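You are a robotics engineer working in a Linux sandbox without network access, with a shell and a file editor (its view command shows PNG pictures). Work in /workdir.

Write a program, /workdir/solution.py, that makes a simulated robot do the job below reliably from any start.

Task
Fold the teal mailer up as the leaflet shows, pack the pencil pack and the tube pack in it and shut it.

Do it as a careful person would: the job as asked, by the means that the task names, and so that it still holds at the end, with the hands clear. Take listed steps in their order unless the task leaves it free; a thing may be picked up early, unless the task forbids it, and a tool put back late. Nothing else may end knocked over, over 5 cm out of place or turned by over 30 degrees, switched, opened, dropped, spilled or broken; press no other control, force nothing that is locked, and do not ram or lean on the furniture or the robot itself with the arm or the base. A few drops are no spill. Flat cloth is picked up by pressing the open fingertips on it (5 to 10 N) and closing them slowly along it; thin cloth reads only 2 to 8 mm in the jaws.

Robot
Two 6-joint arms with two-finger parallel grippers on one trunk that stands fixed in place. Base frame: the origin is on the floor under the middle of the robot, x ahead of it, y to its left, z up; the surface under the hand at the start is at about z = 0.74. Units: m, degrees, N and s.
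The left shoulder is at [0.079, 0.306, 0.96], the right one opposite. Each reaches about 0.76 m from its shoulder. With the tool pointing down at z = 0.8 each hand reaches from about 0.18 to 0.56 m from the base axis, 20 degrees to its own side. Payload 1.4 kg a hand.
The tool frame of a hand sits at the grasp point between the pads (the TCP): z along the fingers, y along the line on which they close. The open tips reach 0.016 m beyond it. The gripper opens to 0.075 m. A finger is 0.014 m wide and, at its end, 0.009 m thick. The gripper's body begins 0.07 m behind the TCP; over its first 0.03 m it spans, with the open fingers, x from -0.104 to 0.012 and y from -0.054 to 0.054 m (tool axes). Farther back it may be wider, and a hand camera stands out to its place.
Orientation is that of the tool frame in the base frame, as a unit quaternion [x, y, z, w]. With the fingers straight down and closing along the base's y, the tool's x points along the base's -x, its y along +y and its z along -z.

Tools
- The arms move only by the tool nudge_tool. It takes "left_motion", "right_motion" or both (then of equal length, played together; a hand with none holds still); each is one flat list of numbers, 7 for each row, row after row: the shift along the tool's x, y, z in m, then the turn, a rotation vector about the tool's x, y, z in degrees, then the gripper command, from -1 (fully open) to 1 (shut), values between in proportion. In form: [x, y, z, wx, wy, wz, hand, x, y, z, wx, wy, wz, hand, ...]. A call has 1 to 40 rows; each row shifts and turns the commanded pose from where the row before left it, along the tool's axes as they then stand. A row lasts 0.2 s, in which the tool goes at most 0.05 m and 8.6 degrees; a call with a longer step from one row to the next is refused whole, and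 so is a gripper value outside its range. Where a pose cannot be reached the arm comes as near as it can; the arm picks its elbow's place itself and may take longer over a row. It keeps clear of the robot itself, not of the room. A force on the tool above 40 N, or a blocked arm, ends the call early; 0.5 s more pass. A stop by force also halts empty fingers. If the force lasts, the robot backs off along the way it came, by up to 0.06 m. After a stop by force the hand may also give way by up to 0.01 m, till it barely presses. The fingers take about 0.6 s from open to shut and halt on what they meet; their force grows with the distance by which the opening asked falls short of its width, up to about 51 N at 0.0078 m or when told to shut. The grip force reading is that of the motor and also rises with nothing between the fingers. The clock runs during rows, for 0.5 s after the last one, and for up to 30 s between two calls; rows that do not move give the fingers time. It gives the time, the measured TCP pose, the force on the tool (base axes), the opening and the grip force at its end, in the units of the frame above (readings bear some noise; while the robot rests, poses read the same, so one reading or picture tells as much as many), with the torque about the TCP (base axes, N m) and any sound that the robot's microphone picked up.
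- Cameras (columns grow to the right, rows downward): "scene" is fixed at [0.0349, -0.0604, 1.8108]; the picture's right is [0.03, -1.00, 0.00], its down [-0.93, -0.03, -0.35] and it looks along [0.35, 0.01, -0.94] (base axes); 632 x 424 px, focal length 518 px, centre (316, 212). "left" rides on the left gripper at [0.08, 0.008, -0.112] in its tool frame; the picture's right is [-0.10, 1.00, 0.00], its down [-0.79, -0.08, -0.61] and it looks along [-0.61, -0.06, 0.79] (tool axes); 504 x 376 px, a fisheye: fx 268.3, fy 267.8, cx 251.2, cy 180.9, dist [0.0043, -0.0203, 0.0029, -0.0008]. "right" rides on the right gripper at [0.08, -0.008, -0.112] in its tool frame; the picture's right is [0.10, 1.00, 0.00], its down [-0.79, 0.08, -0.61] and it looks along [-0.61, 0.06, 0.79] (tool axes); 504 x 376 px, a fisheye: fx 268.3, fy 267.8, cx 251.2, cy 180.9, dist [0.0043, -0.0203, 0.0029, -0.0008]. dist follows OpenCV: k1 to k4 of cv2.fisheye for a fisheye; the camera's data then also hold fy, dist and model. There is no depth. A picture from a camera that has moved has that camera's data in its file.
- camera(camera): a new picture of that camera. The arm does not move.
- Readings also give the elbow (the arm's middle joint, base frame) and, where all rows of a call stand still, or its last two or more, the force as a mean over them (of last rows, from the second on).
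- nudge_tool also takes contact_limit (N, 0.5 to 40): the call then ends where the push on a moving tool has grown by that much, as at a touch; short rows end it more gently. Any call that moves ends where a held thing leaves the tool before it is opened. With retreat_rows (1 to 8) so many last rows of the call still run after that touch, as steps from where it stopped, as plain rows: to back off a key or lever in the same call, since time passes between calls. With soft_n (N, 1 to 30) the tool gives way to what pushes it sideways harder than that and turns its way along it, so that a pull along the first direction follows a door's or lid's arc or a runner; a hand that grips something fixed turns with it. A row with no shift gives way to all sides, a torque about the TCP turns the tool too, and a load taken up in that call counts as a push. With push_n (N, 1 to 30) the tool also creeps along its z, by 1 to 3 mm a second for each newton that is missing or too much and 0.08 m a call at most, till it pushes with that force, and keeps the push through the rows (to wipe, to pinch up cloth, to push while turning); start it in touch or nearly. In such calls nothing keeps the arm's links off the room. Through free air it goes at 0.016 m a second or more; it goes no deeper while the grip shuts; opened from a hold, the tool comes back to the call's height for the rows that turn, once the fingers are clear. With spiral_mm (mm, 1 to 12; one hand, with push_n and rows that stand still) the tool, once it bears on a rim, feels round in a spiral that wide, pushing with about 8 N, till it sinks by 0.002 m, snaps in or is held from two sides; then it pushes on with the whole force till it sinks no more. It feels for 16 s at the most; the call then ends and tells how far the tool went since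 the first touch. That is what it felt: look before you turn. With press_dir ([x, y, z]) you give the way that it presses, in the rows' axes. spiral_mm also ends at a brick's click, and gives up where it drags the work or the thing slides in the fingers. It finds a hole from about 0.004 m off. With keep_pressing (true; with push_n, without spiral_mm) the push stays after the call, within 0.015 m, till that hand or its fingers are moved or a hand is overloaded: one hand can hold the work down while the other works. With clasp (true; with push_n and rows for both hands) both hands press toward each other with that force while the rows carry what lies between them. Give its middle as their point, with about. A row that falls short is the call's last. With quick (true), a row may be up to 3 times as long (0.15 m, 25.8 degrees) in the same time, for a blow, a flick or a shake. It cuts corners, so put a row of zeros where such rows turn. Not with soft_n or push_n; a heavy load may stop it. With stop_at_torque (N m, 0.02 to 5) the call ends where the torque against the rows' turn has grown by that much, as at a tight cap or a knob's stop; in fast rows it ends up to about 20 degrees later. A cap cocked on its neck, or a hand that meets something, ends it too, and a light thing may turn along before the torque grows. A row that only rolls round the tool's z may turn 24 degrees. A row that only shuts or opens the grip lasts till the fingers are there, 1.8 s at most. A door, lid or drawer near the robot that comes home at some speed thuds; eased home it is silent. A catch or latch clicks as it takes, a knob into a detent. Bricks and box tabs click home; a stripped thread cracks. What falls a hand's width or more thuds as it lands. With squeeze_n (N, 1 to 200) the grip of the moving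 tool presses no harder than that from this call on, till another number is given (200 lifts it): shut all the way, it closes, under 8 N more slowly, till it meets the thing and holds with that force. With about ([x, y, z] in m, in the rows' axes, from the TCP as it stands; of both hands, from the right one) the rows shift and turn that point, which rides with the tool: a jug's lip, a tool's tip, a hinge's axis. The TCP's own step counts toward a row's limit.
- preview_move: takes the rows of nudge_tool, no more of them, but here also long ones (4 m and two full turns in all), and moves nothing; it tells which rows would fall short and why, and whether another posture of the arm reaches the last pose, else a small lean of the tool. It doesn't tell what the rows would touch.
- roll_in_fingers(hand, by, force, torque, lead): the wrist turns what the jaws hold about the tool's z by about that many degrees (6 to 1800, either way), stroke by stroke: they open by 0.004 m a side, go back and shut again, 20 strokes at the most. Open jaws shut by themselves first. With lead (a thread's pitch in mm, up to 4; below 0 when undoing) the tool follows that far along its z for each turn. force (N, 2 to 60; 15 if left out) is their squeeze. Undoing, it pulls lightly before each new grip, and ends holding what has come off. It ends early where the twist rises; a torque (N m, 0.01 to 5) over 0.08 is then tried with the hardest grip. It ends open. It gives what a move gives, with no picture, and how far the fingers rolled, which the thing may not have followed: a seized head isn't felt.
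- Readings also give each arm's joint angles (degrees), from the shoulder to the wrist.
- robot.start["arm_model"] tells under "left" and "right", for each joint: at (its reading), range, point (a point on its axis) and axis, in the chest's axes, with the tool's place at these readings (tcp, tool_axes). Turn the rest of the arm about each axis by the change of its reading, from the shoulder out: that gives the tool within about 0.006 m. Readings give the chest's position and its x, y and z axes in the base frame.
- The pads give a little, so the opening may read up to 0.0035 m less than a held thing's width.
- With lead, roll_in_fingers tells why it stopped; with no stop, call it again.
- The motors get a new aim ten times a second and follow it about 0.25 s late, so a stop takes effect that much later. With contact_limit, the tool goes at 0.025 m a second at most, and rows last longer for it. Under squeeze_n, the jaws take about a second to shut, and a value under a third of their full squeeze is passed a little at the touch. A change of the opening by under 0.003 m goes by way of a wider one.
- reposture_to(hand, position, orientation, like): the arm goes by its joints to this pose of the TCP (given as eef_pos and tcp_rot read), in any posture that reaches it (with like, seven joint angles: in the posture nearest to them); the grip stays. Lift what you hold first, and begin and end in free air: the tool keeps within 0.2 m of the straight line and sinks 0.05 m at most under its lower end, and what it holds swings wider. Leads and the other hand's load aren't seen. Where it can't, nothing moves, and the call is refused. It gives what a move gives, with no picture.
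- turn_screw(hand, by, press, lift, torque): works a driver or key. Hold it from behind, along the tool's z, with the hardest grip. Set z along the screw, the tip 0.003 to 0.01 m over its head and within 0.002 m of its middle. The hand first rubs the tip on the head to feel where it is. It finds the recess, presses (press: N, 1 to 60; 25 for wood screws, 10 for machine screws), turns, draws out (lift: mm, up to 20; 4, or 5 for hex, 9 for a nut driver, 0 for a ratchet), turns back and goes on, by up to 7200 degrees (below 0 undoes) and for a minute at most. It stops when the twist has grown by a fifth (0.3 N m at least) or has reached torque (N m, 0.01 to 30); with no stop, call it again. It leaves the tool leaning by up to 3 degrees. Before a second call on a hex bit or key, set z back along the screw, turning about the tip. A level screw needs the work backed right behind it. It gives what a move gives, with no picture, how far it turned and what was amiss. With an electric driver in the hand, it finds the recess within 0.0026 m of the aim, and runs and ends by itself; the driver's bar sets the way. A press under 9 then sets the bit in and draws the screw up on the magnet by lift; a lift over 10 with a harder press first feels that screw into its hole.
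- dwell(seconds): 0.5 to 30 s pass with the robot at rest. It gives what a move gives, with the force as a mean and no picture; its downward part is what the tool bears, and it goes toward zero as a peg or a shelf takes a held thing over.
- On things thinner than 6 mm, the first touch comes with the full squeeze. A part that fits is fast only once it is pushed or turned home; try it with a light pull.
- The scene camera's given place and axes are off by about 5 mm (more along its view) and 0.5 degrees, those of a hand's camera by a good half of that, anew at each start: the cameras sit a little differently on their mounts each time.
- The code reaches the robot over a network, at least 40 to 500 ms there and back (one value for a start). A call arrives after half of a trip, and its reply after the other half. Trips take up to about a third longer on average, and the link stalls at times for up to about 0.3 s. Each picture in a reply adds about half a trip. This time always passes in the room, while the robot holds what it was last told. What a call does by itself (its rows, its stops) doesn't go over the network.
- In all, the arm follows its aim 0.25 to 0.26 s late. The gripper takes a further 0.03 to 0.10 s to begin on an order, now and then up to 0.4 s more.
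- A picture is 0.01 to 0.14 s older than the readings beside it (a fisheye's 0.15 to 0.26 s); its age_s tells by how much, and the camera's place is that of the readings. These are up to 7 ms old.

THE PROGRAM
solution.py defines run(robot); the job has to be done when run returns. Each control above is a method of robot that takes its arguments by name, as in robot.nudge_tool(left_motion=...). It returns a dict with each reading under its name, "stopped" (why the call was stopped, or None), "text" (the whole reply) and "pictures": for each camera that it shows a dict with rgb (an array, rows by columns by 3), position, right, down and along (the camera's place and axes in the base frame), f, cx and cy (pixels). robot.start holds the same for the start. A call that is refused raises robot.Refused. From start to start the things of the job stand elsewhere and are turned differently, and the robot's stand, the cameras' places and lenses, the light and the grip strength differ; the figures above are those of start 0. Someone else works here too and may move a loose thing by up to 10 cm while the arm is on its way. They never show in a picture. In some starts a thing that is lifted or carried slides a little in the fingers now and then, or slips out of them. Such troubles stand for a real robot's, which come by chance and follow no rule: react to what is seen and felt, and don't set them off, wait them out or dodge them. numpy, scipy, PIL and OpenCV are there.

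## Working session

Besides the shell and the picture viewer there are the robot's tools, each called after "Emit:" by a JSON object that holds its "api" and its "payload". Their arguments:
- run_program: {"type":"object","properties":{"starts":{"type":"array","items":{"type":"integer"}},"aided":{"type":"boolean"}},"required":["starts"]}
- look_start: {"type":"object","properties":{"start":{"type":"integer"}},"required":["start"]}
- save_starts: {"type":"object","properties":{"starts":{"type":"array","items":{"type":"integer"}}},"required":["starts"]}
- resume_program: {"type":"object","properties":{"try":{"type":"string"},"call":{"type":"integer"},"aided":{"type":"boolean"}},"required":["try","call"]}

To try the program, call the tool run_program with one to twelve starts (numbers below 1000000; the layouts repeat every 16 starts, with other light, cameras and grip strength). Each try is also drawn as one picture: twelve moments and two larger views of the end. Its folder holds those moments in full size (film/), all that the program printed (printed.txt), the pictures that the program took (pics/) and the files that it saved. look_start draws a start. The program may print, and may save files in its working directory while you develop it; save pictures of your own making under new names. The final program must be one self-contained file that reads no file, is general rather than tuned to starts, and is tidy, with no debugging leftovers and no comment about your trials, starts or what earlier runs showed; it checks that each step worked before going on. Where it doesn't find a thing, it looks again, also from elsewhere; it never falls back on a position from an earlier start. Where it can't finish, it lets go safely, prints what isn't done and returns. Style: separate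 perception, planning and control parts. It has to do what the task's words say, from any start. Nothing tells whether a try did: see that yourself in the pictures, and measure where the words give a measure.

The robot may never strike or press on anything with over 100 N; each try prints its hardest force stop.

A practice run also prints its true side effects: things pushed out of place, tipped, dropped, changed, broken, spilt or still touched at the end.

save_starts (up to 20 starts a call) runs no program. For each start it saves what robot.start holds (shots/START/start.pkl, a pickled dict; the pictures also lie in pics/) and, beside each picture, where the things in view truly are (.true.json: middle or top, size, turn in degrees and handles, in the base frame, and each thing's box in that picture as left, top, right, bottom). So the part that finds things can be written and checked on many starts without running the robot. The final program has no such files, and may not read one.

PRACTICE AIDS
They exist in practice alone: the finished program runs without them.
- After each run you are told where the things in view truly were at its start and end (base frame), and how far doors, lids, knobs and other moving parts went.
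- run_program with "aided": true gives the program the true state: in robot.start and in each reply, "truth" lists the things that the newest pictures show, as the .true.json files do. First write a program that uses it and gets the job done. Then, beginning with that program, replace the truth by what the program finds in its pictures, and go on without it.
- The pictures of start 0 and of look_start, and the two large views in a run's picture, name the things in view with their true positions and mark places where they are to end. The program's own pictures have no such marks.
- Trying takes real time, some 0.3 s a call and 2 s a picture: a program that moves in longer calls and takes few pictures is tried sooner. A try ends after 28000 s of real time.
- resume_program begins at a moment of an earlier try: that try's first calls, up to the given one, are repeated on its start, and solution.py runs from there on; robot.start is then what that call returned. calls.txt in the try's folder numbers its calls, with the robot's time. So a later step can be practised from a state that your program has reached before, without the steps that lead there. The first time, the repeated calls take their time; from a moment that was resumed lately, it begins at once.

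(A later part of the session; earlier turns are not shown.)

```bash
cd /workdir; cat dev/clear.py dev/lid.py
```

```text
from ops2 import *
from scipy.spatial import ConvexHull
def box(x,y,z): return np.array([[a,b,c] for a in x for b in y for c in z],float)
TIPB=box((-7,7),(0,8),(-12,16))
FING=np.array([[7,0,8],[7,7,8],[-13,0,8],[-13,5,8],[7,28,-57],[7,0,-57],[0,28,-72],[0,0,-72],[-42,0,-20],[-42,10,-20],[-100,0,-52],[-100,22,-57]],float)
BODY=[box((-104,12),(-54,54),(-70,-100)),box((-85,0),(-40,40),(-100,-200)),box((0,85),(-10,10),(-105,-122)),box((72,114),(-24,24),(-98,-145))]
EQ={id(s):ConvexHull(s*MM).equations for s in [TIPB,FING]+BODY}
def _samples():
    out=[]
    for p in PANELS:
        lo,hi=p.outline.min(0),p.outline.max(0); G=np.array([[u,v,0] for u in np.arange(lo[0],hi[0],.012) for v in np.arange(lo[1],hi[1],.012)]); G=G[p.contains(G)]
        E=np.concatenate([np.linspace(a,b,max(2,int(np.linalg.norm(b-a)/.004))) for a,b in zip(p.outline,np.roll(p.outline,-1,0))])
        out.append(np.vstack([G,E]))
    return out
SAMP=_samples()
def cloud(ang):
    a=np.radians([ang.get(p.name,0) for p in PANELS[1:]]); P=panel_poses(pose(),a)
    return np.vstack([apply(T,S) for T,S in zip(P,SAMP)]),np.concatenate([[k]*len(S) for k,S in enumerate(SAMP)])
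def gaps(T,op,C):
    """T tool pose in box frame -> dict part: (mm clearance, panel)"""
    pts,idx=C; L=(pts-T[:3,3])@T[:3,:3]; F=L.copy(); F[:,1]=abs(F[:,1])-op/2; res={}
    for name,solids,X in (('tip',[TIPB],F),('finger',[FING],F),('body',BODY[:2],L),('cam',BODY[2:],L)):
        d=np.min([(X@EQ[id(s)][:,:3].T+EQ[id(s)][:,3]).max(1) for s in solids],0)*1e3-1.5; k=d.argmin(); who=PANELS[idx[k]].name; v=d[k]
        V=np.vstack(solids)*MM
        if X is F: V=np.vstack([(V+[0,op/2,0])*[1,s,1] for s in (1,-1)])
        low=apply(T,V)[:,2].min()*1e3
        res[name]=(v,who) if v<low else (low,'table')
    return res
def show(r): return ' '.join('%s %.0f(%s)'%(k,*v) for k,v in r.items())
def aim(lu,lv,roll):
    """hand leaning by lu toward +u and lv toward +v; the camera points to azimuth roll (from +u)"""
    L=np.hypot(lu,lv)+1e-9
    return turn(np.cross(UP,[lu/L,lv/L,0]) if L>1e-6 else EX,L)@frame(-UP,np.array([cosd(roll),sind(roll),0]))
def tip_corners(op=0.): return np.array([[x,y*(op/2+FINGER),TIP] for x in (-.007,.007) for y in (1,-1)])
def against(p,n,R,low):
    """closed tip beside the plane through p with normal n, centred on p, lowest corner at height low"""
    c=(tip_corners()-[0,0,TIP])@R.T; q=np.array(p,float); q[2]=low-c[:,2].min(); q=q-n*((q-p)@n)-n*(c@n).min()
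    return q
def mirror(T,s):
    if s>0: return T
    A=np.diag([-1,1,1,1.]); return A@T@np.diag([1,-1,1,1.])
def ear_key(wall,al,r,lu,lv,roll,low=10,s=1):
    sv=1 if wall=='back' else -1; R=aim(lu,lv,roll)
    d=np.array([cosd(al),-sv*sind(al),0]); n=np.array([sind(al),sv*cosd(al),0])
    q=against(np.array([.085,sv*.0515,low*MM])+d*r*MM+n*CARD/2,n,R,low*MM); return mirror(pose(q-R[:,2]*TIP,R),s)
EARS={'back':[(-45,75,45,0,-115,60),(-50,70,45,0,-115,12),(-58,42,45,0,-115),(-20,36,42,8,-115),(20,32,40,0,-115),(60,31,38,-12,-115),(100,31,32,-22,-115),(135,31,28,-28,-115),(160,31,25,-32,-115)],
      'front':[(-25,50,35,-25,-140,70),(-25,40,35,-25,-140),(20,32,35,-20,-140),(60,31,35,-10,-140),(100,31,32,0,-140),(135,31,30,5,-140),(160,31,30,15,-140)]}
def side_point(a1,a2,a3,rho):
    D=lambda a:np.array([cosd(a),0,sind(a)]); a=a1+a2+a3
    return np.array([.088,0,CARD/2])+.0583*D(a1)+.0067*D(a1+a2)+rho*MM*D(a)+CARD/2*D(a-90),D(a-90)
def side_key(a1,a2,a3,rho,lu,gap,v=-10,lv=-12,s=1):
    """inner finger's tip on the inner wall's outer face"""
    p,n=side_point(a1,a2,a3,rho); R=turn(EY,lu)@aim(0,lv,-90); sg=np.sign(R[0,1])
    c=np.array([[0,-sg*(gap*MM/2+y),TIP] for y in (0,FINGER)]); k=(c@R.T@n).argmin()
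    return mirror(pose(p+[0,v*MM,0]-R@c[k],R),s)
SIDEK=[(8,5,3,32,42,0),(30,14,10,30,40,0),(60,20,15,28,38,20),(88,25,18,28,35,42),(90,35,32,28,35,45),(90,45,45,28,35,45),(90,57,57,28,27,39),(90,68,68,28,18,31),(90,82,82,28,6,18),(90,90,90,28,0,10)]
def front_hold(u,tilt,s=1,low=3.5):
    R=aim(-tilt,0,180); c=(tip_corners(.003)-[0,0,TIP])@R.T
    return mirror(pose(np.array([-u*MM,-.0515,low*MM-c[:,2].min()])-R[:,2]*TIP,R),s)
def ear_way(M,wall,k,s,F=0):
    sv=1 if wall=='back' else -1; n=np.array([s*sind(k[0]),sv*cosd(k[0]),0])
    return Way(M@ear_key(wall,*k[:5],*(k[5:] or (14,)),s=s),0,-F*(M[:3,:3]@n))
def ear_stroke(g,h,wall,s,only=('back','front','lid')):
    K=EARS[wall]; M=g.M
    g.move({h:g.route(h,ear_way(M,wall,K[0],s))}); g.look(h); M=g.M
    n=3 if wall=='back' else 2
    g.move({h:[ear_way(M,wall,k,s) for k in K[1:n]]},shift=.015); g.st('at',h[0],only)
    g.move({h:[ear_way(M,wall,k,s,.8) for k in K[n:-3]]},shift=.012); g.st('mid',h[0],only)
    for k in K[-3:]: g.move({h:ear_way(M,wall,k,s,1.2)},shift=.012); g.st('%s %d'%(wall,k[0]),h[0],only)
    g.move({h:[ear_way(M,wall,k,s) for k in (K[-2],K[-3],(60,36,*K[-3][2:5]),(60,55,*K[-3][2:5],70))]},shift=.015); g.st('off',h[0],only)
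EARS['back'][:3]=[(-45,75,45,0,-115,60),(-50,70,45,0,-115,14),(-56,43,45,0,-115,12)]
EARS['front'][-1]=(165,31,28,15,-140)
SIDEK=[(8,5,3,34,42,0,.3),(26,9,5,34,42,0,.6),(45,12,10,33,40,0,.8),(70,21,14,32,38,20,1),(90,33,24,31,35,42,2),(90,45,45,30,35,45,2.5),(90,57,57,30,27,39,3),(90,68,68,30,18,31,3),(90,82,82,30,6,18,2),(90,90,90,30,0,10,0)]
def side_way(M,k,s,v=-10):
    n=side_point(*k[:4])[1]*[s,1,1]; R=mirror(side_key(*k[:6],v=v),s)
    return Way(M@R,k[5]*MM,-k[6]*(M[:3,:3]@n))
def side_tip(M,u,w,s,lu=42,v=-10):
    R=turn(EY,lu)@aim(0,-12,-90); return Way(M@mirror(pose(np.array([u,v,w])*MM-R[:,2]*TIP,R),s),0)
def tilted(M,s,a):
    """box raised on side s about the other floor edge"""
    p=np.array([-s*.088,0,0]); R=turn(EY,-s*a); return M@pose(p-R@p,R)
def roll_way(M,s,lean,d=26,N=0,op=None,v=-10,lv=-12):
    """inner pad flat on the ridge, d mm from the tip; outer tip on the outer wall"""
    R=turn(EY,lean)@aim(0,lv,-90); sg=np.sign(R[0,1]); gap=(9.7+d*max(sind(lean),0))/cosd(lean)*MM
    ridge=np.array([81.3-1.5*cosd(lean),v,59.8+1.5*sind(lean)])*MM
    return Way(M@mirror(pose(ridge-R@[0,-sg*gap/2,TIP-d*MM],R),s),gap if op is None else op,-UP*N)
def ear_grip(M,s,th,op,up=0,F=0,r=24,w=40,lv=-25):
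    """jaws astride the back ear, the back wall at th"""
    A=turn(EX,th-90); R=A@aim(0,lv,-90); p=np.array([85,51.5,1.5])*MM+A@[0,-r*MM,w*MM]+UP*up
    return Way(M@mirror(pose(p-R[:,2]*TIP,R),s),op,M[:3,:3]@np.array([0,-.5*F,-F]))
def restand(g,h,s,only=None):
    M=g.M; th=g.spy.ang['back']
    g.move({h:g.route(h,ear_grip(M,s,th,.034,.045))}); g.look(h); M=g.M
    g.move({h:[ear_grip(M,s,th,.034),ear_grip(M,s,th,0)]},shift=.012,hold=2); g.st('ear grip',h[0],only)
    g.move({h:[ear_grip(M,s,93,0,F=3)]},degrees=3); g.st('stood',h[0],only)
    g.move({h:[ear_grip(M,s,90,0),ear_grip(M,s,90,.03)]},hold=2)
    g.move({h:ear_grip(M,s,90,.03,.045)},shift=.02); g.st('let go',h[0],only)
def ear_way2(M,wall,k,s,push=1.):
    sv=1 if wall=='back' else -1; al=k[0]; n=np.array([s*sind(al),sv*cosd(al),0]); d=np.array([s*cosd(al),-sv*sind(al),0])
    F=push*(.4*max(al,0)+12)/k[1]*1.15
    return Way(M@ear_key(wall,*k[:5],*(k[5:] or (14,)),s=s),0,M[:3,:3]@(F*(.45*d-n)))
def ear_stroke2(g,h,wall,s,only=None):
    K=EARS[wall]; M=g.M
    g.move({h:g.route(h,ear_way(M,wall,K[0],s))}); g.look(h); M=g.M
    n=3 if wall=='back' else 2
    g.move({h:[ear_way(M,wall,k,s) for k in K[1:n]]+[ear_way2(M,wall,k,s) for k in K[n:-2]]},shift=.012); g.st('mid',h[0],only)
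    for k in K[-2:]: g.move({h:ear_way2(M,wall,k,s)},shift=.008); g.st('%s %d'%(wall,k[0]),h[0],only)
    g.move({h:[ear_way(M,wall,k,s) for k in (K[-2],K[-3],(60,36,*K[-3][2:5]),(60,55,*K[-3][2:5],70))]},shift=.015); g.st('off',h[0],only)
def roll_side(g,h,s,only=None):
    o=OTHER[h]; M=g.M
    g.move({h:g.route(h,side_tip(M,240,60,s))}); g.look(h); M=g.M; held=inverse(M)@g.arms[o].way.T
    g.move({h:side_tip(M,228,14,s)},shift=.015)
    g.move({o:[Way(M@held,0),Way(tilted(M,s,9)@held,0)]},degrees=3); g.st('tilt','lr',only)
    g.move({h:[side_tip(M,194,15,s),side_tip(M,188,22,s)]},shift=.012)
    g.move({o:[Way(M@held,0),Way(M@held,0,-UP*10)]},degrees=3); g.st('down',h[0],only); g.mark('under%d'%s)
    g.move({h:[side_way(M,k,s) for k in SIDEK[1:6]]},shift=.012,degrees=4); g.st('over',h[0],only)
    g.move({h:[side_way(M,k,s) for k in SIDEK[6:-1]]},shift=.012,degrees=4); g.st('side',h[0],only)
    T=side_way(M,SIDEK[-1],s).T
    g.move({h:Way(T,0)},shift=.012,degrees=4,squeeze_n=20,hold=5); g.st('shut',h[0],only); g.mark('rolled%d'%s)
    g.move({h:Way(T,0,-UP*18)},hold=3,squeeze_n=6); g.st('slide',h[0],only)
    g.move({h:[Way(g.arms[h].pose,0),Way(g.arms[h].pose,.028)]},hold=3,squeeze_n=200); g.st('open','lr',only)
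EARS['back'][-3:]=[(100,31,34,-15,-125),(135,31,31,-20,-135),(162,31,30,-21,-148)]
EARS['front'][-1]=(165,31,30,12,-150)
EARS={'back':[(-48,78,48,-20,-100,55),(-50,72,50,-22,-100),(-58,40,52,-24,-100,13),(-20,36,52,-22,-100),(20,33,52,-22,-100),(60,31,50,-22,-102),(100,31,45,-28,-110),(135,31,45,-28,-122),(162,31,42,-28,-136)],
      'front':[(-25,50,35,-16,-134,70),(-25,40,35,-14,-134),(20,33,35,-14,-136),(60,31,35,-12,-144),(100,31,33,-5,-152),(135,31,35,3,-154),(162,31,35,10,-154)]}
SIDEK=[(8,5,3,38,42,0,.3),(26,14,6,38,42,0,.6),(45,20,9,38,40,0,.8),(72,25,10,37,38,20,1),(90,42,15,35,35,42,1.5),(90,72,20,32,32,50,2),(90,85,37,34,18,45,2.5),(90,88,57,38,2,36,2.5),(90,86,71,41,-8,33,2),(90,80,100,42,-8,15.5,0),(90,85,95,42,0,9.7,0)]
def roll_side(g,h,s,only=None):
    o=OTHER[h]; M=g.M
    g.move({h:g.route(h,side_tip(M,240,60,s))}); g.look(h); M=g.M; held=inverse(M)@g.arms[o].way.T
    g.move({h:side_tip(M,228,14,s)},shift=.015)
    g.move({o:[Way(M@held,0),Way(tilted(M,s,9)@held,0)]},degrees=3); g.st('tilt','lr',only)
    g.move({h:[side_tip(M,196,15,s),side_tip(M,190,22,s)]},shift=.012)
    g.move({o:[Way(M@held,0),Way(M@held,0,-UP*10)]},degrees=3); g.st('down',h[0],only); g.mark('under%d'%s)
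    finish_side(g,h,s,only)
def finish_side(g,h,s,only=None):
    M=g.M
    g.move({h:[side_way(M,k,s) for k in SIDEK[1:6]]},shift=.012,degrees=4); g.st('over',h[0],only)
    g.move({h:[side_way(M,k,s) for k in SIDEK[6:-2]]},shift=.012,degrees=4); g.st('side',h[0],only)
    T=side_way(M,SIDEK[-2],s).T
    g.move({h:Way(T,0)},shift=.012,degrees=4,squeeze_n=22,hold=5); g.st('shut',h[0],only); g.mark('rolled%d'%s)
    T=side_way(M,SIDEK[-1],s).T
    g.move({h:Way(T,0,-UP*3)},degrees=3,hold=3,squeeze_n=8); g.st('upright',h[0],only)
    g.move({h:[Way(T,0),Way(T,.028)]},hold=3,squeeze_n=200); g.st('open','lr',only)
# u, v, w of the tip; lean out, lean to lid, roll; ear angle to push at (None: no push)
EARK={'back':[(160,104,60,55,0,-86,None),(140,104,27,60,4,-84,None),(103,102,24,61,4,-82,None),(105,72,24,60,2,-86,-20),(116,49,23,55,0,-90,20),(109,30,22,50,-14,-100,60),(89,19,21,44,-24,-114,100),(70,23,21,44,-28,-124,135),(59,31,21,42,-28,-136,162)],
 'front':[(126,-85,70,35,-16,-134,None),(117,-78,20,35,-14,-134,None),(119,-50,20,35,-14,-136,20),(109,-29,20,35,-12,-144,60),(89,-19,20,33,-5,-152,100),(69,-23,19,35,3,-154,135),(58,-32,19,35,10,-154,162)]}
def ear_way3(M,k,s,sv,push=1.):
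    R=aim(*k[3:6]); F=np.zeros(3)
    if k[6] is not None:
        al=k[6]; F=push*(.4*max(al,0)+12)/27*(.45*np.array([s*cosd(al),-sv*sind(al),0])-[s*sind(al),sv*cosd(al),0])
    return Way(M@mirror(pose(np.array(k[:3])*MM-R[:,2]*TIP,R),s),0,M[:3,:3]@F)
def ear_stroke3(g,h,wall,s,only=None):
    K=EARK[wall]; M=g.M; sv=1 if wall=='back' else -1; n=3 if wall=='back' else 2
    g.move({h:g.route(h,ear_way3(M,K[0],s,sv))}); g.look(h); M=g.M
    g.move({h:[ear_way3(M,k,s,sv) for k in K[1:n]]},shift=.015); g.st('at',h[0],only)
    g.move({h:[ear_way3(M,k,s,sv) for k in K[n:-4]]},shift=.012); g.st('hooked',h[0],only)
    g.move({h:[ear_way3(M,k,s,sv) for k in K[-4:]]},shift=.010); g.st('end',h[0],only)
    out=(125,sv*10,76,*K[-4][3:6],None)
    g.move({h:[ear_way3(M,k,s,sv,0) for k in (K[-2],K[-3],(112,sv*24,24,*K[-4][3:]),out)]},shift=.015); g.st('off',h[0],only)
def wall_hold(M,s,op=0.,N=0,up=0): 
    w=side_way(M,SIDEK[-1],s); return Way(shifted(w.T,UP*up),op,-UP*N)
def seat(g,h,s,only=None,S=6,N=20):
    M=g.M; T=side_way(M,SIDEK[-1],s).T
    g.move({h:Way(T,0)},hold=6,squeeze_n=S); g.st('light',h[0],only)
    g.move({h:[Way(T,0,-UP*N*.6),Way(shifted(T,-UP*.014),0,-UP*N)]},shift=.004,hold=2); g.st('slid',h[0],only)
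    g.move({h:Way(g.arms[h].pose,0,-UP*10)}); g.st('seated',h[0],only)
from clear import *
def tray(lid,back=85,**k):
    d={'back':back,'front':88,'lid':lid,'tuck':11}
    for t in '+-': d.update({'front ear'+t:90,'back ear'+t:90,'outer'+t:90,'top'+t:90,'inner'+t:90})
    d.update(k); return d
def lidf(back,lid): return pose(np.array([0,51.5+58*cosd(back),1.5+58*sind(back)])*MM,turn(EX,back+lid))
def at(M,p,R,s=1,op=0.,F=(0,0,0),pt=(0,0,TIP)):
    """tool point pt at p (mm, given for side +), mirrored to side s"""
    T=mirror(pose(np.array(p,float)*MM-R@np.array(pt,float),R),s)
    return Way(M@T,op,M[:3,:3]@(np.array(F,float)*[s,1,1]),np.array(pt)*[1,s,1])
def put(g,h,name,w):
    t=g.spy.things[name]; P=table_pose(*t['centre'][:2],t['yaw']); M=g.M; best=(-999,)
    for s in (1,-1):
        for b in (-25,-10,0,10,25):
            R=frame(-UP,EX*s)@turn(EY,b); G=pose([0,0,.007+.007*sind(abs(b))]-R[:,2]*TIP,R)
            for flip in (0,180):
                Q=M@pose([0,.002,w],turn(UP,flip))
                m=min(min(ease(h,shifted(X@G,UP*z)) for X in (P,Q) for z in (0,.07)),25)
                m=min(m,2*min(v[0] for v in gaps(inverse(M)@Q@G,.047,cloud(tray(-45))).values() if v[1]!='table'))-abs(b)*.1
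                if m>best[0]: best=(m,G,Q,b)
    m,G,Q,b=best; print('put',name,'margin %.0f b %d'%(m,b))
    g.move({h:g.route(h,Way(shifted(P@G,UP*.06),.07))},squeeze_n=25); g.move({h:Way(P@G,.07)},shift=.012)
    g.move({h:Way(P@G,0)},hold=6); g.st('gripped',h[0],()); f=g.arms[h].force.copy()
    g.move({h:Way(shifted(P@G,UP*.08),0)},shift=.02); g.move({h:g.route(h,Way(shifted(Q@G,UP*.075),0))})
    g.move({h:[Way(shifted(Q@G,UP*.01),0),Way(Q@G,0,-UP*3)]},shift=.012); g.st('set',h[0],())
    T=g.arms[h].pose; g.move({h:[Way(T,0),Way(T,.047)]},hold=2,squeeze_n=200); g.move({h:Way(shifted(T,UP*.08),.047)},shift=.02)
def lid_at(M,L,p,lu,lv,roll,s,op,F=(0,0,0),pt=(0,0,TIP)):
    return at(M,apply(L,np.array(p)*MM)/MM,aim(lu,lv,roll),s,op,L[:3,:3]@np.array(F,float),pt)
LU=45
def raise_lid(g,h,s,only):
    M=g.M; b=g.spy.ang['back']; L=lidf(b,g.spy.ang['lid']); U=lidf(b,90-b)
    entry=lid_at(M,L,(70,70,-5),57,3,-40,s,.075); out=Way(shifted(entry.T,-entry.T[:3,2]*.085),.075)
    g.move({h:g.route(h,out)}); g.move({h:entry},shift=.015); g.st('astride',h[0],only)
    g.move({h:[lid_at(M,lidf(b,-25),(62,62,0),51,3,-20,s,.05),lid_at(M,U,(55,58,0),LU,0,0,s,.024)]},shift=.010,degrees=5); g.st('raised',h[0],only)
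    g.move({h:lid_at(M,U,(55,58,0),LU,0,0,s,0)},hold=3)
    g.move({h:lid_at(M,U,(55,58,0),LU,0,0,s,0,(0,-5,0))}); g.st('clamped',h[0],only)
def wing_key(M,U,s,th,rho=35,a=58,push=1.,behind=7):
    """front finger's tip on the wing's outer face; the rear finger stays behind the lid"""
    u,n=77+rho*cosd(th)+1.5*sind(th),rho*sind(th)-1.5*cosd(th)
    pad=n-8*np.clip((105-th)/30,0,1); rear=min(pad,-behind)
    F=push*1.7*(.4*max(th,0)+12)/rho*np.array([-sind(th),0,cosd(th)])*(th>0)
    return lid_at(M,U,(u+5,a-5,(pad+rear)/2),LU,0,0,s,(pad-rear)*MM,F)
def roll_wing(g,h,s,only,U=None):
    M=g.M; b=g.spy.ang['back']; U=lidf(b,90-b) if U is None else U
    k=wing_key(M,U,s,-18); g.move({h:g.route(h,Way(shifted(k.T,-k.T[:3,2]*.06),0))+[k]},shift=.02); g.st('behind',h[0],only)
    g.move({h:[wing_key(M,U,s,t) for t in (5,25,45,65)]},shift=.008); g.st('w65',h[0],only)
    g.move({h:[wing_key(M,U,s,t) for t in (85,105,125)]},shift=.008); g.st('w125','lr',only)
    g.move({h:[wing_key(M,U,s,145,behind=4),lid_at(M,U,(52,53,1.5),LU,0,0,s,0)]},shift=.008,squeeze_n=18,hold=5); g.st('flat',h[0],only)
def leave_wing(g,h,s,only,U=None):
    M=g.M; b=g.spy.ang['back']; U=lidf(b,90-b) if U is None else U
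    g.move({h:[wing_key(M,U,s,t,push=0,behind=10) for t in (145,120,95,75)]+[Way(shifted(wing_key(M,U,s,75).T,M[:3,:3]@[s*.05,0,.04]))]},shift=.012,squeeze_n=200); g.st('left',h[0],only)
def need(g,ok,what):
    if not ok: raise Setback(what)
def roll_side(g,h,s,only=None):
    o=OTHER[h]; M=g.M
    g.move({h:g.route(h,side_tip(M,240,60,s))}); g.look(h); M=g.M; held=inverse(M)@g.arms[o].way.T
    g.move({h:side_tip(M,228,14,s)},shift=.015)
    g.move({o:[Way(M@held,0),Way(tilted(M,s,9)@held,0)]},degrees=3); g.st('tilt','lr',only); g.snap(h); need(g,g.spy.tilt>5,'no tilt')
    g.move({h:[side_tip(M,196,15,s),side_tip(M,190,22,s)]},shift=.012)
    g.move({o:[Way(M@held,0),Way(M@held,0,-UP*10)]},degrees=3); g.st('down',h[0],only)
    finish_side(g,h,s,only)
def finish_side(g,h,s,only=None):
    M=g.M
    g.move({h:[side_way(M,k,s) for k in SIDEK[1:6]]},shift=.012,degrees=4); g.st('over',h[0],only)
    g.move({h:[side_way(M,k,s) for k in SIDEK[6:-2]]},shift=.012,degrees=4); g.st('side',h[0],only)
    g.move({h:Way(side_way(M,SIDEK[-2],s).T,0)},shift=.012,degrees=4,squeeze_n=22,hold=5); g.st('shut',h[0],only)
    T=side_way(M,SIDEK[-1],s).T
    g.move({h:Way(T,0,-UP*3)},degrees=3,hold=3,squeeze_n=6); g.st('upright',h[0],only)
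    g.move({h:[Way(T,0,-UP*12),Way(shifted(T,-UP*.014),0,-UP*20)]},shift=.004,hold=2); g.st('slid',h[0],only)
    g.move({h:Way(g.arms[h].pose,0,-UP*10)})
def packs_and_wings(g):
    only=('lid','wing','back','tuck')
    put(g,'right','tube pack',.003); park(g,'right'); put(g,'left','pencil pack',.020); g.mark('packed')
    M=g.M; R=aim(35,-12,0); g.move({'left':[at(M,(25,-5,95),R,-1),at(M,(25,-5,45),R,-1),at(M,(25,-5,41),R,-1,F=(0,0,-10))]},shift=.015); g.st('hold','l',only)
    raise_lid(g,'right',1,only); g.mark('raised')
    g.move({'left':[at(M,(25,-5,41),R,-1),at(M,(35,-5,110),R,-1)]},shift=.02)
    roll_wing(g,'left',-1,only); g.mark('wing1')
    M=g.M; b=g.spy.ang['back']; U=lidf(b,90-b)
    g.move({'right':[lid_at(M,U,(55,58,0),LU,0,0,1,.024)]*3+[lid_at(M,U,(135,110,0),LU,0,0,1,.024)]},shift=.02); g.st('unclamped','lr',only)
    roll_wing(g,'right',1,only); leave_wing(g,'right',1,only); g.mark('wing2'); g.snap('scene')
def raise_keys(M,b,l,s):
    L=lidf(b,l); U=lidf(b,90-b); rear=lambda F,p,o,op: lid_at(M,F,p,*o,s,op,pt=(0,-op/2,TIP))
    return [lid_at(M,L,(42,72,-7),60,5,-42,s,.075),rear(L,(52,70,-12),(57,4,-34),.07),rear(lidf(b,-25),(52,60,-5),(51,2,-18),.06),rear(U,(50,55,-2),(LU,0,0),.04),lid_at(M,U,(50,55,0),LU,0,0,s,0)]
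def raise_lid(g,h,s,only):
    M=g.M; b=g.spy.ang['back']; K=raise_keys(M,b,g.spy.ang['lid'],s); U=lidf(90,0)
    g.move({h:g.route(h,Way(shifted(K[0].T,-K[0].T[:3,2]*.11),.075))}); g.move({h:K[0]},shift=.015); g.st('astride',h[0],only)
    K=raise_keys(M,89,g.spy.ang['lid']-(89-b),s)
    g.move({h:K[1:4]},shift=.010,degrees=5); g.st('raised',h[0],only)
    g.move({h:K[4]},hold=3)
    g.move({h:lid_at(M,lidf(89,1),(50,55,0),LU,0,0,s,0,(0,-7,0))}); g.st('clamped',h[0],only)
def hold_front(g,h,s,u=38,w=22):
    M=g.M; R=aim(20,0,0)
    g.move({h:g.route(h,at(M,(u,-52,100),R,s,.03))+[at(M,(u,-52,w),R,s,.03)]},shift=.025); g.move({h:at(M,(u,-52,w),R,s,0)},hold=3,squeeze_n=200)
    g.move({h:at(M,(u,-52,w),R,s,0,(0,0,-8))}); g.st('hold',h[0],())
def let_go(g,h,op=.03,back=.08):
    T=g.arms[h].pose; g.move({h:[Way(T,0),Way(T,op),Way(T,op),Way(T,op),Way(shifted(T,-T[:3,2]*back),op)]},shift=.02,squeeze_n=200)
def wing_key(M,U,s,th,rho=35,a=58,push=1.,behind=13):
    u,n=77+rho*cosd(th)+1.5*sind(th),rho*sind(th)-1.5*cosd(th)
    pad=n-8*np.clip((105-th)/30,0,1); rear=min(pad,-behind)
    F=push*1.7*(.4*max(th,0)+12)/rho*np.array([-sind(th),0,cosd(th)])*(th>0)
    return lid_at(M,U,(u+5,a-5,(pad+rear)/2),LU,0,0,s,(pad-rear)*MM,F)
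def roll_wing(g,h,s,only):
    M=g.M; U=lidf(91,g.spy.ang['lid'])
    k=wing_key(M,U,s,-20); g.move({h:g.route(h,Way(shifted(k.T,-k.T[:3,2]*.06),0))+[k]},shift=.02); g.st('behind',h[0],only)
    g.move({h:[wing_key(M,U,s,t,r) for t,r in ((5,34),(25,36),(45,39),(65,39))]},shift=.008); g.st('w65',h[0],only)
    g.move({h:[wing_key(M,U,s,t) for t in (85,105,125)]},shift=.008); g.st('w125','lr',only)
    g.move({h:[wing_key(M,U,s,140,behind=10),lid_at(M,U,(52,53,1.5),LU,0,0,s,0)]},shift=.008,hold=3); g.st('flat',h[0],only)
    need(g,g.spy.ang['wing'+'+-'[s<0]]>150,'wing')
    g.move({h:lid_at(M,U,(52,53,1.5),LU,0,0,s,0,(0,-7,0))})
def leave_wing(g,h,s,only):
    M=g.M; U=lidf(91,g.spy.ang['lid'])
    g.move({h:[lid_at(M,U,(52,53,1.5),LU,0,0,s,0)]+[wing_key(M,U,s,t,push=0) for t in (140,120,95,75)]+[Way(shifted(wing_key(M,U,s,75).T,M[:3,:3]@[s*.05,0,.04]))]},shift=.012,squeeze_n=200); g.st('left',h[0],only)
def Dv(a): return np.array([0,cosd(a),sind(a)])
def tuck_key(M,phi,t,lv,s=1,push=1.,r=38,u=-12,lu=28,back=90,lid_torque=None,off=0):
    """closed tip on the tuck's outer face; phi: lid from upright"""
    HL=np.array([u,51.5,1.5])+58*Dv(back); HT=HL+99.5*Dv(90+phi); a=90+phi+t; n=Dv(a-90); R=aim(lu,lv,0)
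    c=(tip_corners()-[0,0,TIP])@R.T/MM; k=(c@n).argmin(); p=HT+r*Dv(a)+n*(1.5+off-c[k]@n); P=p+c[k]
    tt=2.7*(.4*max(t,0)+12); tl=3*(.4*phi+12)*(phi>0) if lid_torque is None else lid_torque
    if t<80: F=-n*tt/r*(t>0)
    else:
        A=np.array([[-(P-H)[2],(P-H)[1]] for H in (HT,HL)]); F=np.r_[0,np.linalg.solve(A,[tt,tl])]
    return at(M,p,R,s,0,F*push)
def stop_key(M,s,v=63,w=46,u=42,F=0): return at(M,(u,v,w),aim(42,16,10),s,0,(0,-F,0))
def sweep_tuck(g,h,s,only):
    M=g.M; k=tuck_key(M,0,-15,8,s); g.move({h:g.route(h,Way(shifted(k.T,UP*.035),0))+[k]},shift=.02); g.st('behind',h[0],only)
    g.move({h:[tuck_key(M,0,t,lv,s) for t,lv in ((5,8),(25,6),(45,3),(65,0),(85,-3),(100,-6),(112,-8))]},shift=.008); g.st('swept','lr',only)
def steer(g,h,s,only):
    o=OTHER[h]; leave_wing(g,o,-s,only); M=g.M
    g.move({o:g.route(o,stop_key(M,-s,80,60,70))+[stop_key(M,-s,70),stop_key(M,-s,F=1)]},shift=.02); g.st('stop','lr',only); g.mark('stop')
    for keys in (((10,114,-10),(20,115,-12),(30,116,-14)),((40,117,-17),(50,118,-20)),((56,118,-21),(62,118,-22)),((69,112,-22),)):
        g.move({h:[tuck_key(M,*k,s) for k in keys],o:stop_key(M,-s,F=4*sind(keys[-1][0]))},shift=.008); g.st('steer %d'%keys[-1][0],'lr',only)
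    g.mark('in')
    g.move({h:[tuck_key(M,69,104,-22,s,0),tuck_key(M,69,104,-22,s,0,off=12),at(M,(0,-60,125),aim(20,-15,0),s)],o:stop_key(M,-s)},shift=.012); g.st('released','lr',only)
    g.move({h:[at(M,(0,-30,112),aim(20,-10,0),s),at(M,(0,-34,80),aim(20,-10,0),s,F=(0,0,-3)),at(M,(0,-36,63),aim(20,-10,0),s,F=(0,0,-5))]},shift=.008); g.st('pressed','lr',only)
    g.move({h:at(M,(0,-36,130),aim(20,-10,0),s),o:[stop_key(M,-s,80),stop_key(M,-s,90,110,110)]},shift=.02); g.st('off','',only)
def tuck_key(M,phi,t,lv,s=1,push=1.,r=38,u=4,lu=46,back=90,lid_torque=None,off=0,roll=0):
    """closed tip on the tuck's outer face; phi: lid from upright"""
    HL=np.array([u,51.5,1.5])+58*Dv(back); HT=HL+99.5*Dv(90+phi); a=90+phi+t; n=Dv(a-90); R=aim(lu,lv,roll)
    c=(tip_corners()-[0,0,TIP])@R.T/MM; k=(c@n).argmin(); p=HT+r*Dv(a)+n*(1.5+off-c[k]@n); P=p+c[k]
    tt=2.7*(.4*max(t,0)+12); tl=3*(.4*phi+12)*(phi>0) if lid_torque is None else lid_torque
    if t<80: F=-n*tt/r*(t>0)
    else:
        A=np.array([[-(P-H)[2],(P-H)[1]] for H in (HT,HL)]); F=np.r_[0,np.linalg.solve(A,[tt,tl])]
    return at(M,p,R,s,0,F*push)
def stop_key(M,s,v=0,w=46,u=46,F=0):
    R=aim(45,18,-160); c=(tip_corners()-[0,0,TIP])@R.T/MM
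    return at(M,(u,53-c[:,1].min()+v,w),R,s,0,(0,-F,0))
def sweep_tuck(g,h,s,only):
    M=g.M; k=tuck_key(M,0,-15,4,s); g.move({h:g.route(h,Way(shifted(k.T,UP*.035),0))+[k]},shift=.02); g.st('behind',h[0],only)
    g.move({h:[tuck_key(M,0,t,lv,s) for t,lv in ((5,4),(25,4),(45,3),(65,0),(85,-3),(100,-6),(112,-8))]},shift=.008); g.st('swept','lr',only)
def steer(g,h,s,only):
    o=OTHER[h]; leave_wing(g,o,-s,only); M=g.M
    g.move({h:tuck_key(M,12,114,-10,s),o:g.route(o,stop_key(M,-s,22,70,95))},shift=.02); g.st('steer 12','lr',only)
    g.move({o:[stop_key(M,-s,10),stop_key(M,-s,F=1)]},shift=.015); g.st('stop','lr',only); g.mark('stop')
    for keys in (((20,115,-12),(30,116,-14)),((40,117,-17),(50,118,-20)),((56,118,-21),(62,118,-22)),((67,114,-22),)):
        g.move({h:[tuck_key(M,*k,s,r=38-k[0]/12) for k in keys],o:stop_key(M,-s,F=4*sind(keys[-1][0]))},shift=.008); g.st('steer %d'%keys[-1][0],'lr',only)
    g.mark('in'); g.snap('scene')
    g.move({h:[tuck_key(M,67,106,-22,s,0,r=32),tuck_key(M,67,106,-22,s,0,off=12,r=26),at(M,(4,-64,125),aim(35,-15,0),s)],o:stop_key(M,-s)},shift=.012); g.st('released','lr',only)
    R=aim(30,-10,0)
    g.move({h:[at(M,(0,-30,112),R,s),at(M,(0,-34,80),R,s,F=(0,0,-3)),at(M,(0,-36,65),R,s,F=(0,0,-5))]},shift=.008); g.st('pressed','lr',only)
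    g.move({h:at(M,(0,-36,130),R,s),o:[stop_key(M,-s,15),stop_key(M,-s,25,110,110)]},shift=.02); g.st('off','',only)
def on_lid(M,phi,p,lu,roll,s,op=0.,F=(0,0,0),back=90):
    """tip at p in the lid's frame (u, along, inward); the hand turns with the lid"""
    L=lidf(back,90+phi-back)
    return at(M,apply(L,np.array(p)*MM)/MM,turn(EX,phi)@aim(lu,0,roll),s,op,L[:3,:3]@np.array(F,float))
def wing_key(M,s,th,lu,roll,rho=35,a=58,push=1.,behind=13):
    u,n=77+rho*cosd(th)+1.5*sind(th),rho*sind(th)-1.5*cosd(th)
    pad=n-8*np.clip((105-th)/30,0,1); rear=min(pad,-behind)
    F=push*1.7*(.4*max(th,0)+12)/rho*np.array([-sind(th),0,cosd(th)])*(th>0)
    return on_lid(M,0,(u+7*cosd(lu),a-7*sind(lu),(pad+rear)/2),lu,roll,s,(pad-rear)*MM,F)
def roll_wing(g,h,s,only,lu=45,roll=0):
    M=g.M; K=lambda *a,**k: wing_key(M,s,a[0],lu,roll,*a[1:],**k)
    k=K(-20); g.move({h:g.route(h,Way(shifted(k.T,-k.T[:3,2]*.06),0))+[k]},shift=.02); g.st('behind',h[0],only)
    g.move({h:[K(t,r) for t,r in ((5,34),(25,36),(45,39),(65,39))]},shift=.008); g.st('w65',h[0],only)
    g.move({h:[K(t) for t in (85,105,125)]},shift=.008); g.st('w125','lr',only)
    g.move({h:[K(140,behind=10),on_lid(M,0,(52,53,1.5),lu,roll,s)]},shift=.008,hold=3); g.st('flat',h[0],only)
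    need(g,g.spy.ang['wing'+'+-'[s<0]]>150,'wing')
    g.move({h:on_lid(M,0,(52,53,1.5),lu,roll,s,0,(0,-7,0))})
def leave_wing(g,h,s,only,lu=45,roll=0):
    M=g.M; K=lambda t: wing_key(M,s,t,lu,roll,push=0)
    g.move({h:[on_lid(M,0,(52,53,1.5),lu,roll,s)]+[K(t) for t in (140,120,95,75)]+[Way(shifted(K(75).T,M[:3,:3]@[s*.05,0,.04]))]},shift=.012,squeeze_n=200); g.st('left',h[0],only)
def tuck_key(M,phi,t,lv,s=1,push=1.,r=38,u=10,lu=42,off=0,roll=0):
    """closed tip on the tuck's outer face; phi: lid from upright"""
    HT=np.array([u,51.5,59.5])+99.5*Dv(90+phi); a=90+phi+t; n=Dv(a-90); R=aim(lu,lv,roll)
    c=(tip_corners()-[0,0,TIP])@R.T/MM; k=(c@n).argmin(); p=HT+r*Dv(a)+n*(1.5+off-c[k]@n)
    return at(M,p,R,s,0,-n*push*2.7*(.4*max(t,0)+12)/r*(t>0))
CL=(60,60,1.5); LH=(62,180)
def roll_wing(g,h,s,only,lu=45,roll=0,end=(52,53,1.5),a=58):
    M=g.M; K=lambda *x,**k: wing_key(M,s,x[0],lu,roll,*x[1:],a=a,**k)
    k=K(-20); g.move({h:g.route(h,Way(shifted(k.T,-k.T[:3,2]*.015+UP*.04),0))+[k]},shift=.02); g.st('behind',h[0],only)
    g.move({h:[K(t,r) for t,r in ((5,34),(25,36),(45,39),(65,39))]},shift=.008); g.st('w65',h[0],only)
    g.move({h:[K(t) for t in (85,105,125)]},shift=.008); g.st('w125','lr',only)
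    g.move({h:[K(140,30,behind=10),on_lid(M,0,end,lu,roll,s)]},shift=.008,hold=3); g.st('flat',h[0],only)
    need(g,g.spy.ang['wing'+'+-'[s<0]]>150,'wing')
    g.move({h:on_lid(M,0,end,lu,roll,s,0,(0,-2.5,0))})
def carry(g,h,M1):
    held=inverse(g.M)@g.arms[h].way.T
    g.move({h:[Way(g.M@held,0),Way(M1@held,0)]},shift=.012,degrees=4); g.move({h:Way(M1@held,0,-UP*8)}); g.st('carried',h[0],())
def close_lid(g,h,s,only):
    o=OTHER[h]; M=g.M; k=tuck_key(M,0,-15,4,s,u=0); H=lambda phi,op=0.,p=CL,F=(0,0,0): on_lid(M,phi,p,*LH,-s,op,F)
    g.move({h:g.route(h,Way(shifted(k.T,UP*.035),0))+[k]},shift=.02); g.st('behind',h[0],only)
    g.move({h:[tuck_key(M,0,t,lv,s,u=0) for t,lv in ((5,4),(25,4),(45,3),(65,0),(85,-3),(100,-6),(114,-8))]},shift=.008); g.st('swept','lr',only); g.mark('swept')
    need(g,g.spy.ang['tuck']>95,'tuck')
    def both(phi,t,lv):
        k=tuck_key(M,phi,t,lv,s,u=0,r=38-phi/8); w=H(phi); F=-k.force*[1,1,1]; w.force=F+M[:3,:3]@(Dv(180+phi)*3*(.4*phi+12)/60)-UP*2; return k,w
    for keys in ([(p,114,-8-p/4) for p in (5,10,15,20,25,30)],[(p,114,-8-p/4) for p in (35,40,45,50,55)],[(60,114,-22),(64,113,-22)],[(68,111,-22),(71,109,-22)]):
        K=[both(*k) for k in keys]; g.move({h:[k[0] for k in K],o:[k[1] for k in K]},shift=.02); g.st('steer %d'%keys[-1][0],'lr',only)
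    g.mark('in'); g.snap('scene')
    g.move({h:[tuck_key(M,71,100,-22,s,0,u=0,r=28),tuck_key(M,71,100,-22,s,0,u=0,off=12,r=22),at(M,(0,-64,120),aim(35,-15,0),s)],o:H(71,F=(0,0,2))},shift=.012); g.st('released','lr',only)
    R=aim(30,-10,0)
    g.move({h:[at(M,(0,-30,112),R,s),at(M,(0,-32,93),R,s,F=(0,0,-2))]},shift=.008); g.st('on top','lr',only)
    g.move({o:[H(71,.008),H(71,.008),H(71,.012,(75,68,0)),H(71,.012,(125,95,-4))]},shift=.01); g.st('out','lr',only); g.mark('out')
    g.move({h:[at(M,(0,-34,80),R,s,F=(0,0,-3)),at(M,(0,-36,65),R,s,F=(0,0,-5))]},shift=.006); g.st('pressed','r',only)
    g.move({h:at(M,(0,-36,62),R,s,F=(0,0,-7))},shift=.003); g.st('pressed','r',('lid','wing','tuck','front')); g.mark('pressed'); g.snap('scene')
    g.move({h:[at(M,(0,-36,66),R,s),at(M,(0,-36,80),R,s),at(M,(0,-36,130),R,s)]},shift=.006); g.st('off','',('lid','wing','tuck','front'))
```

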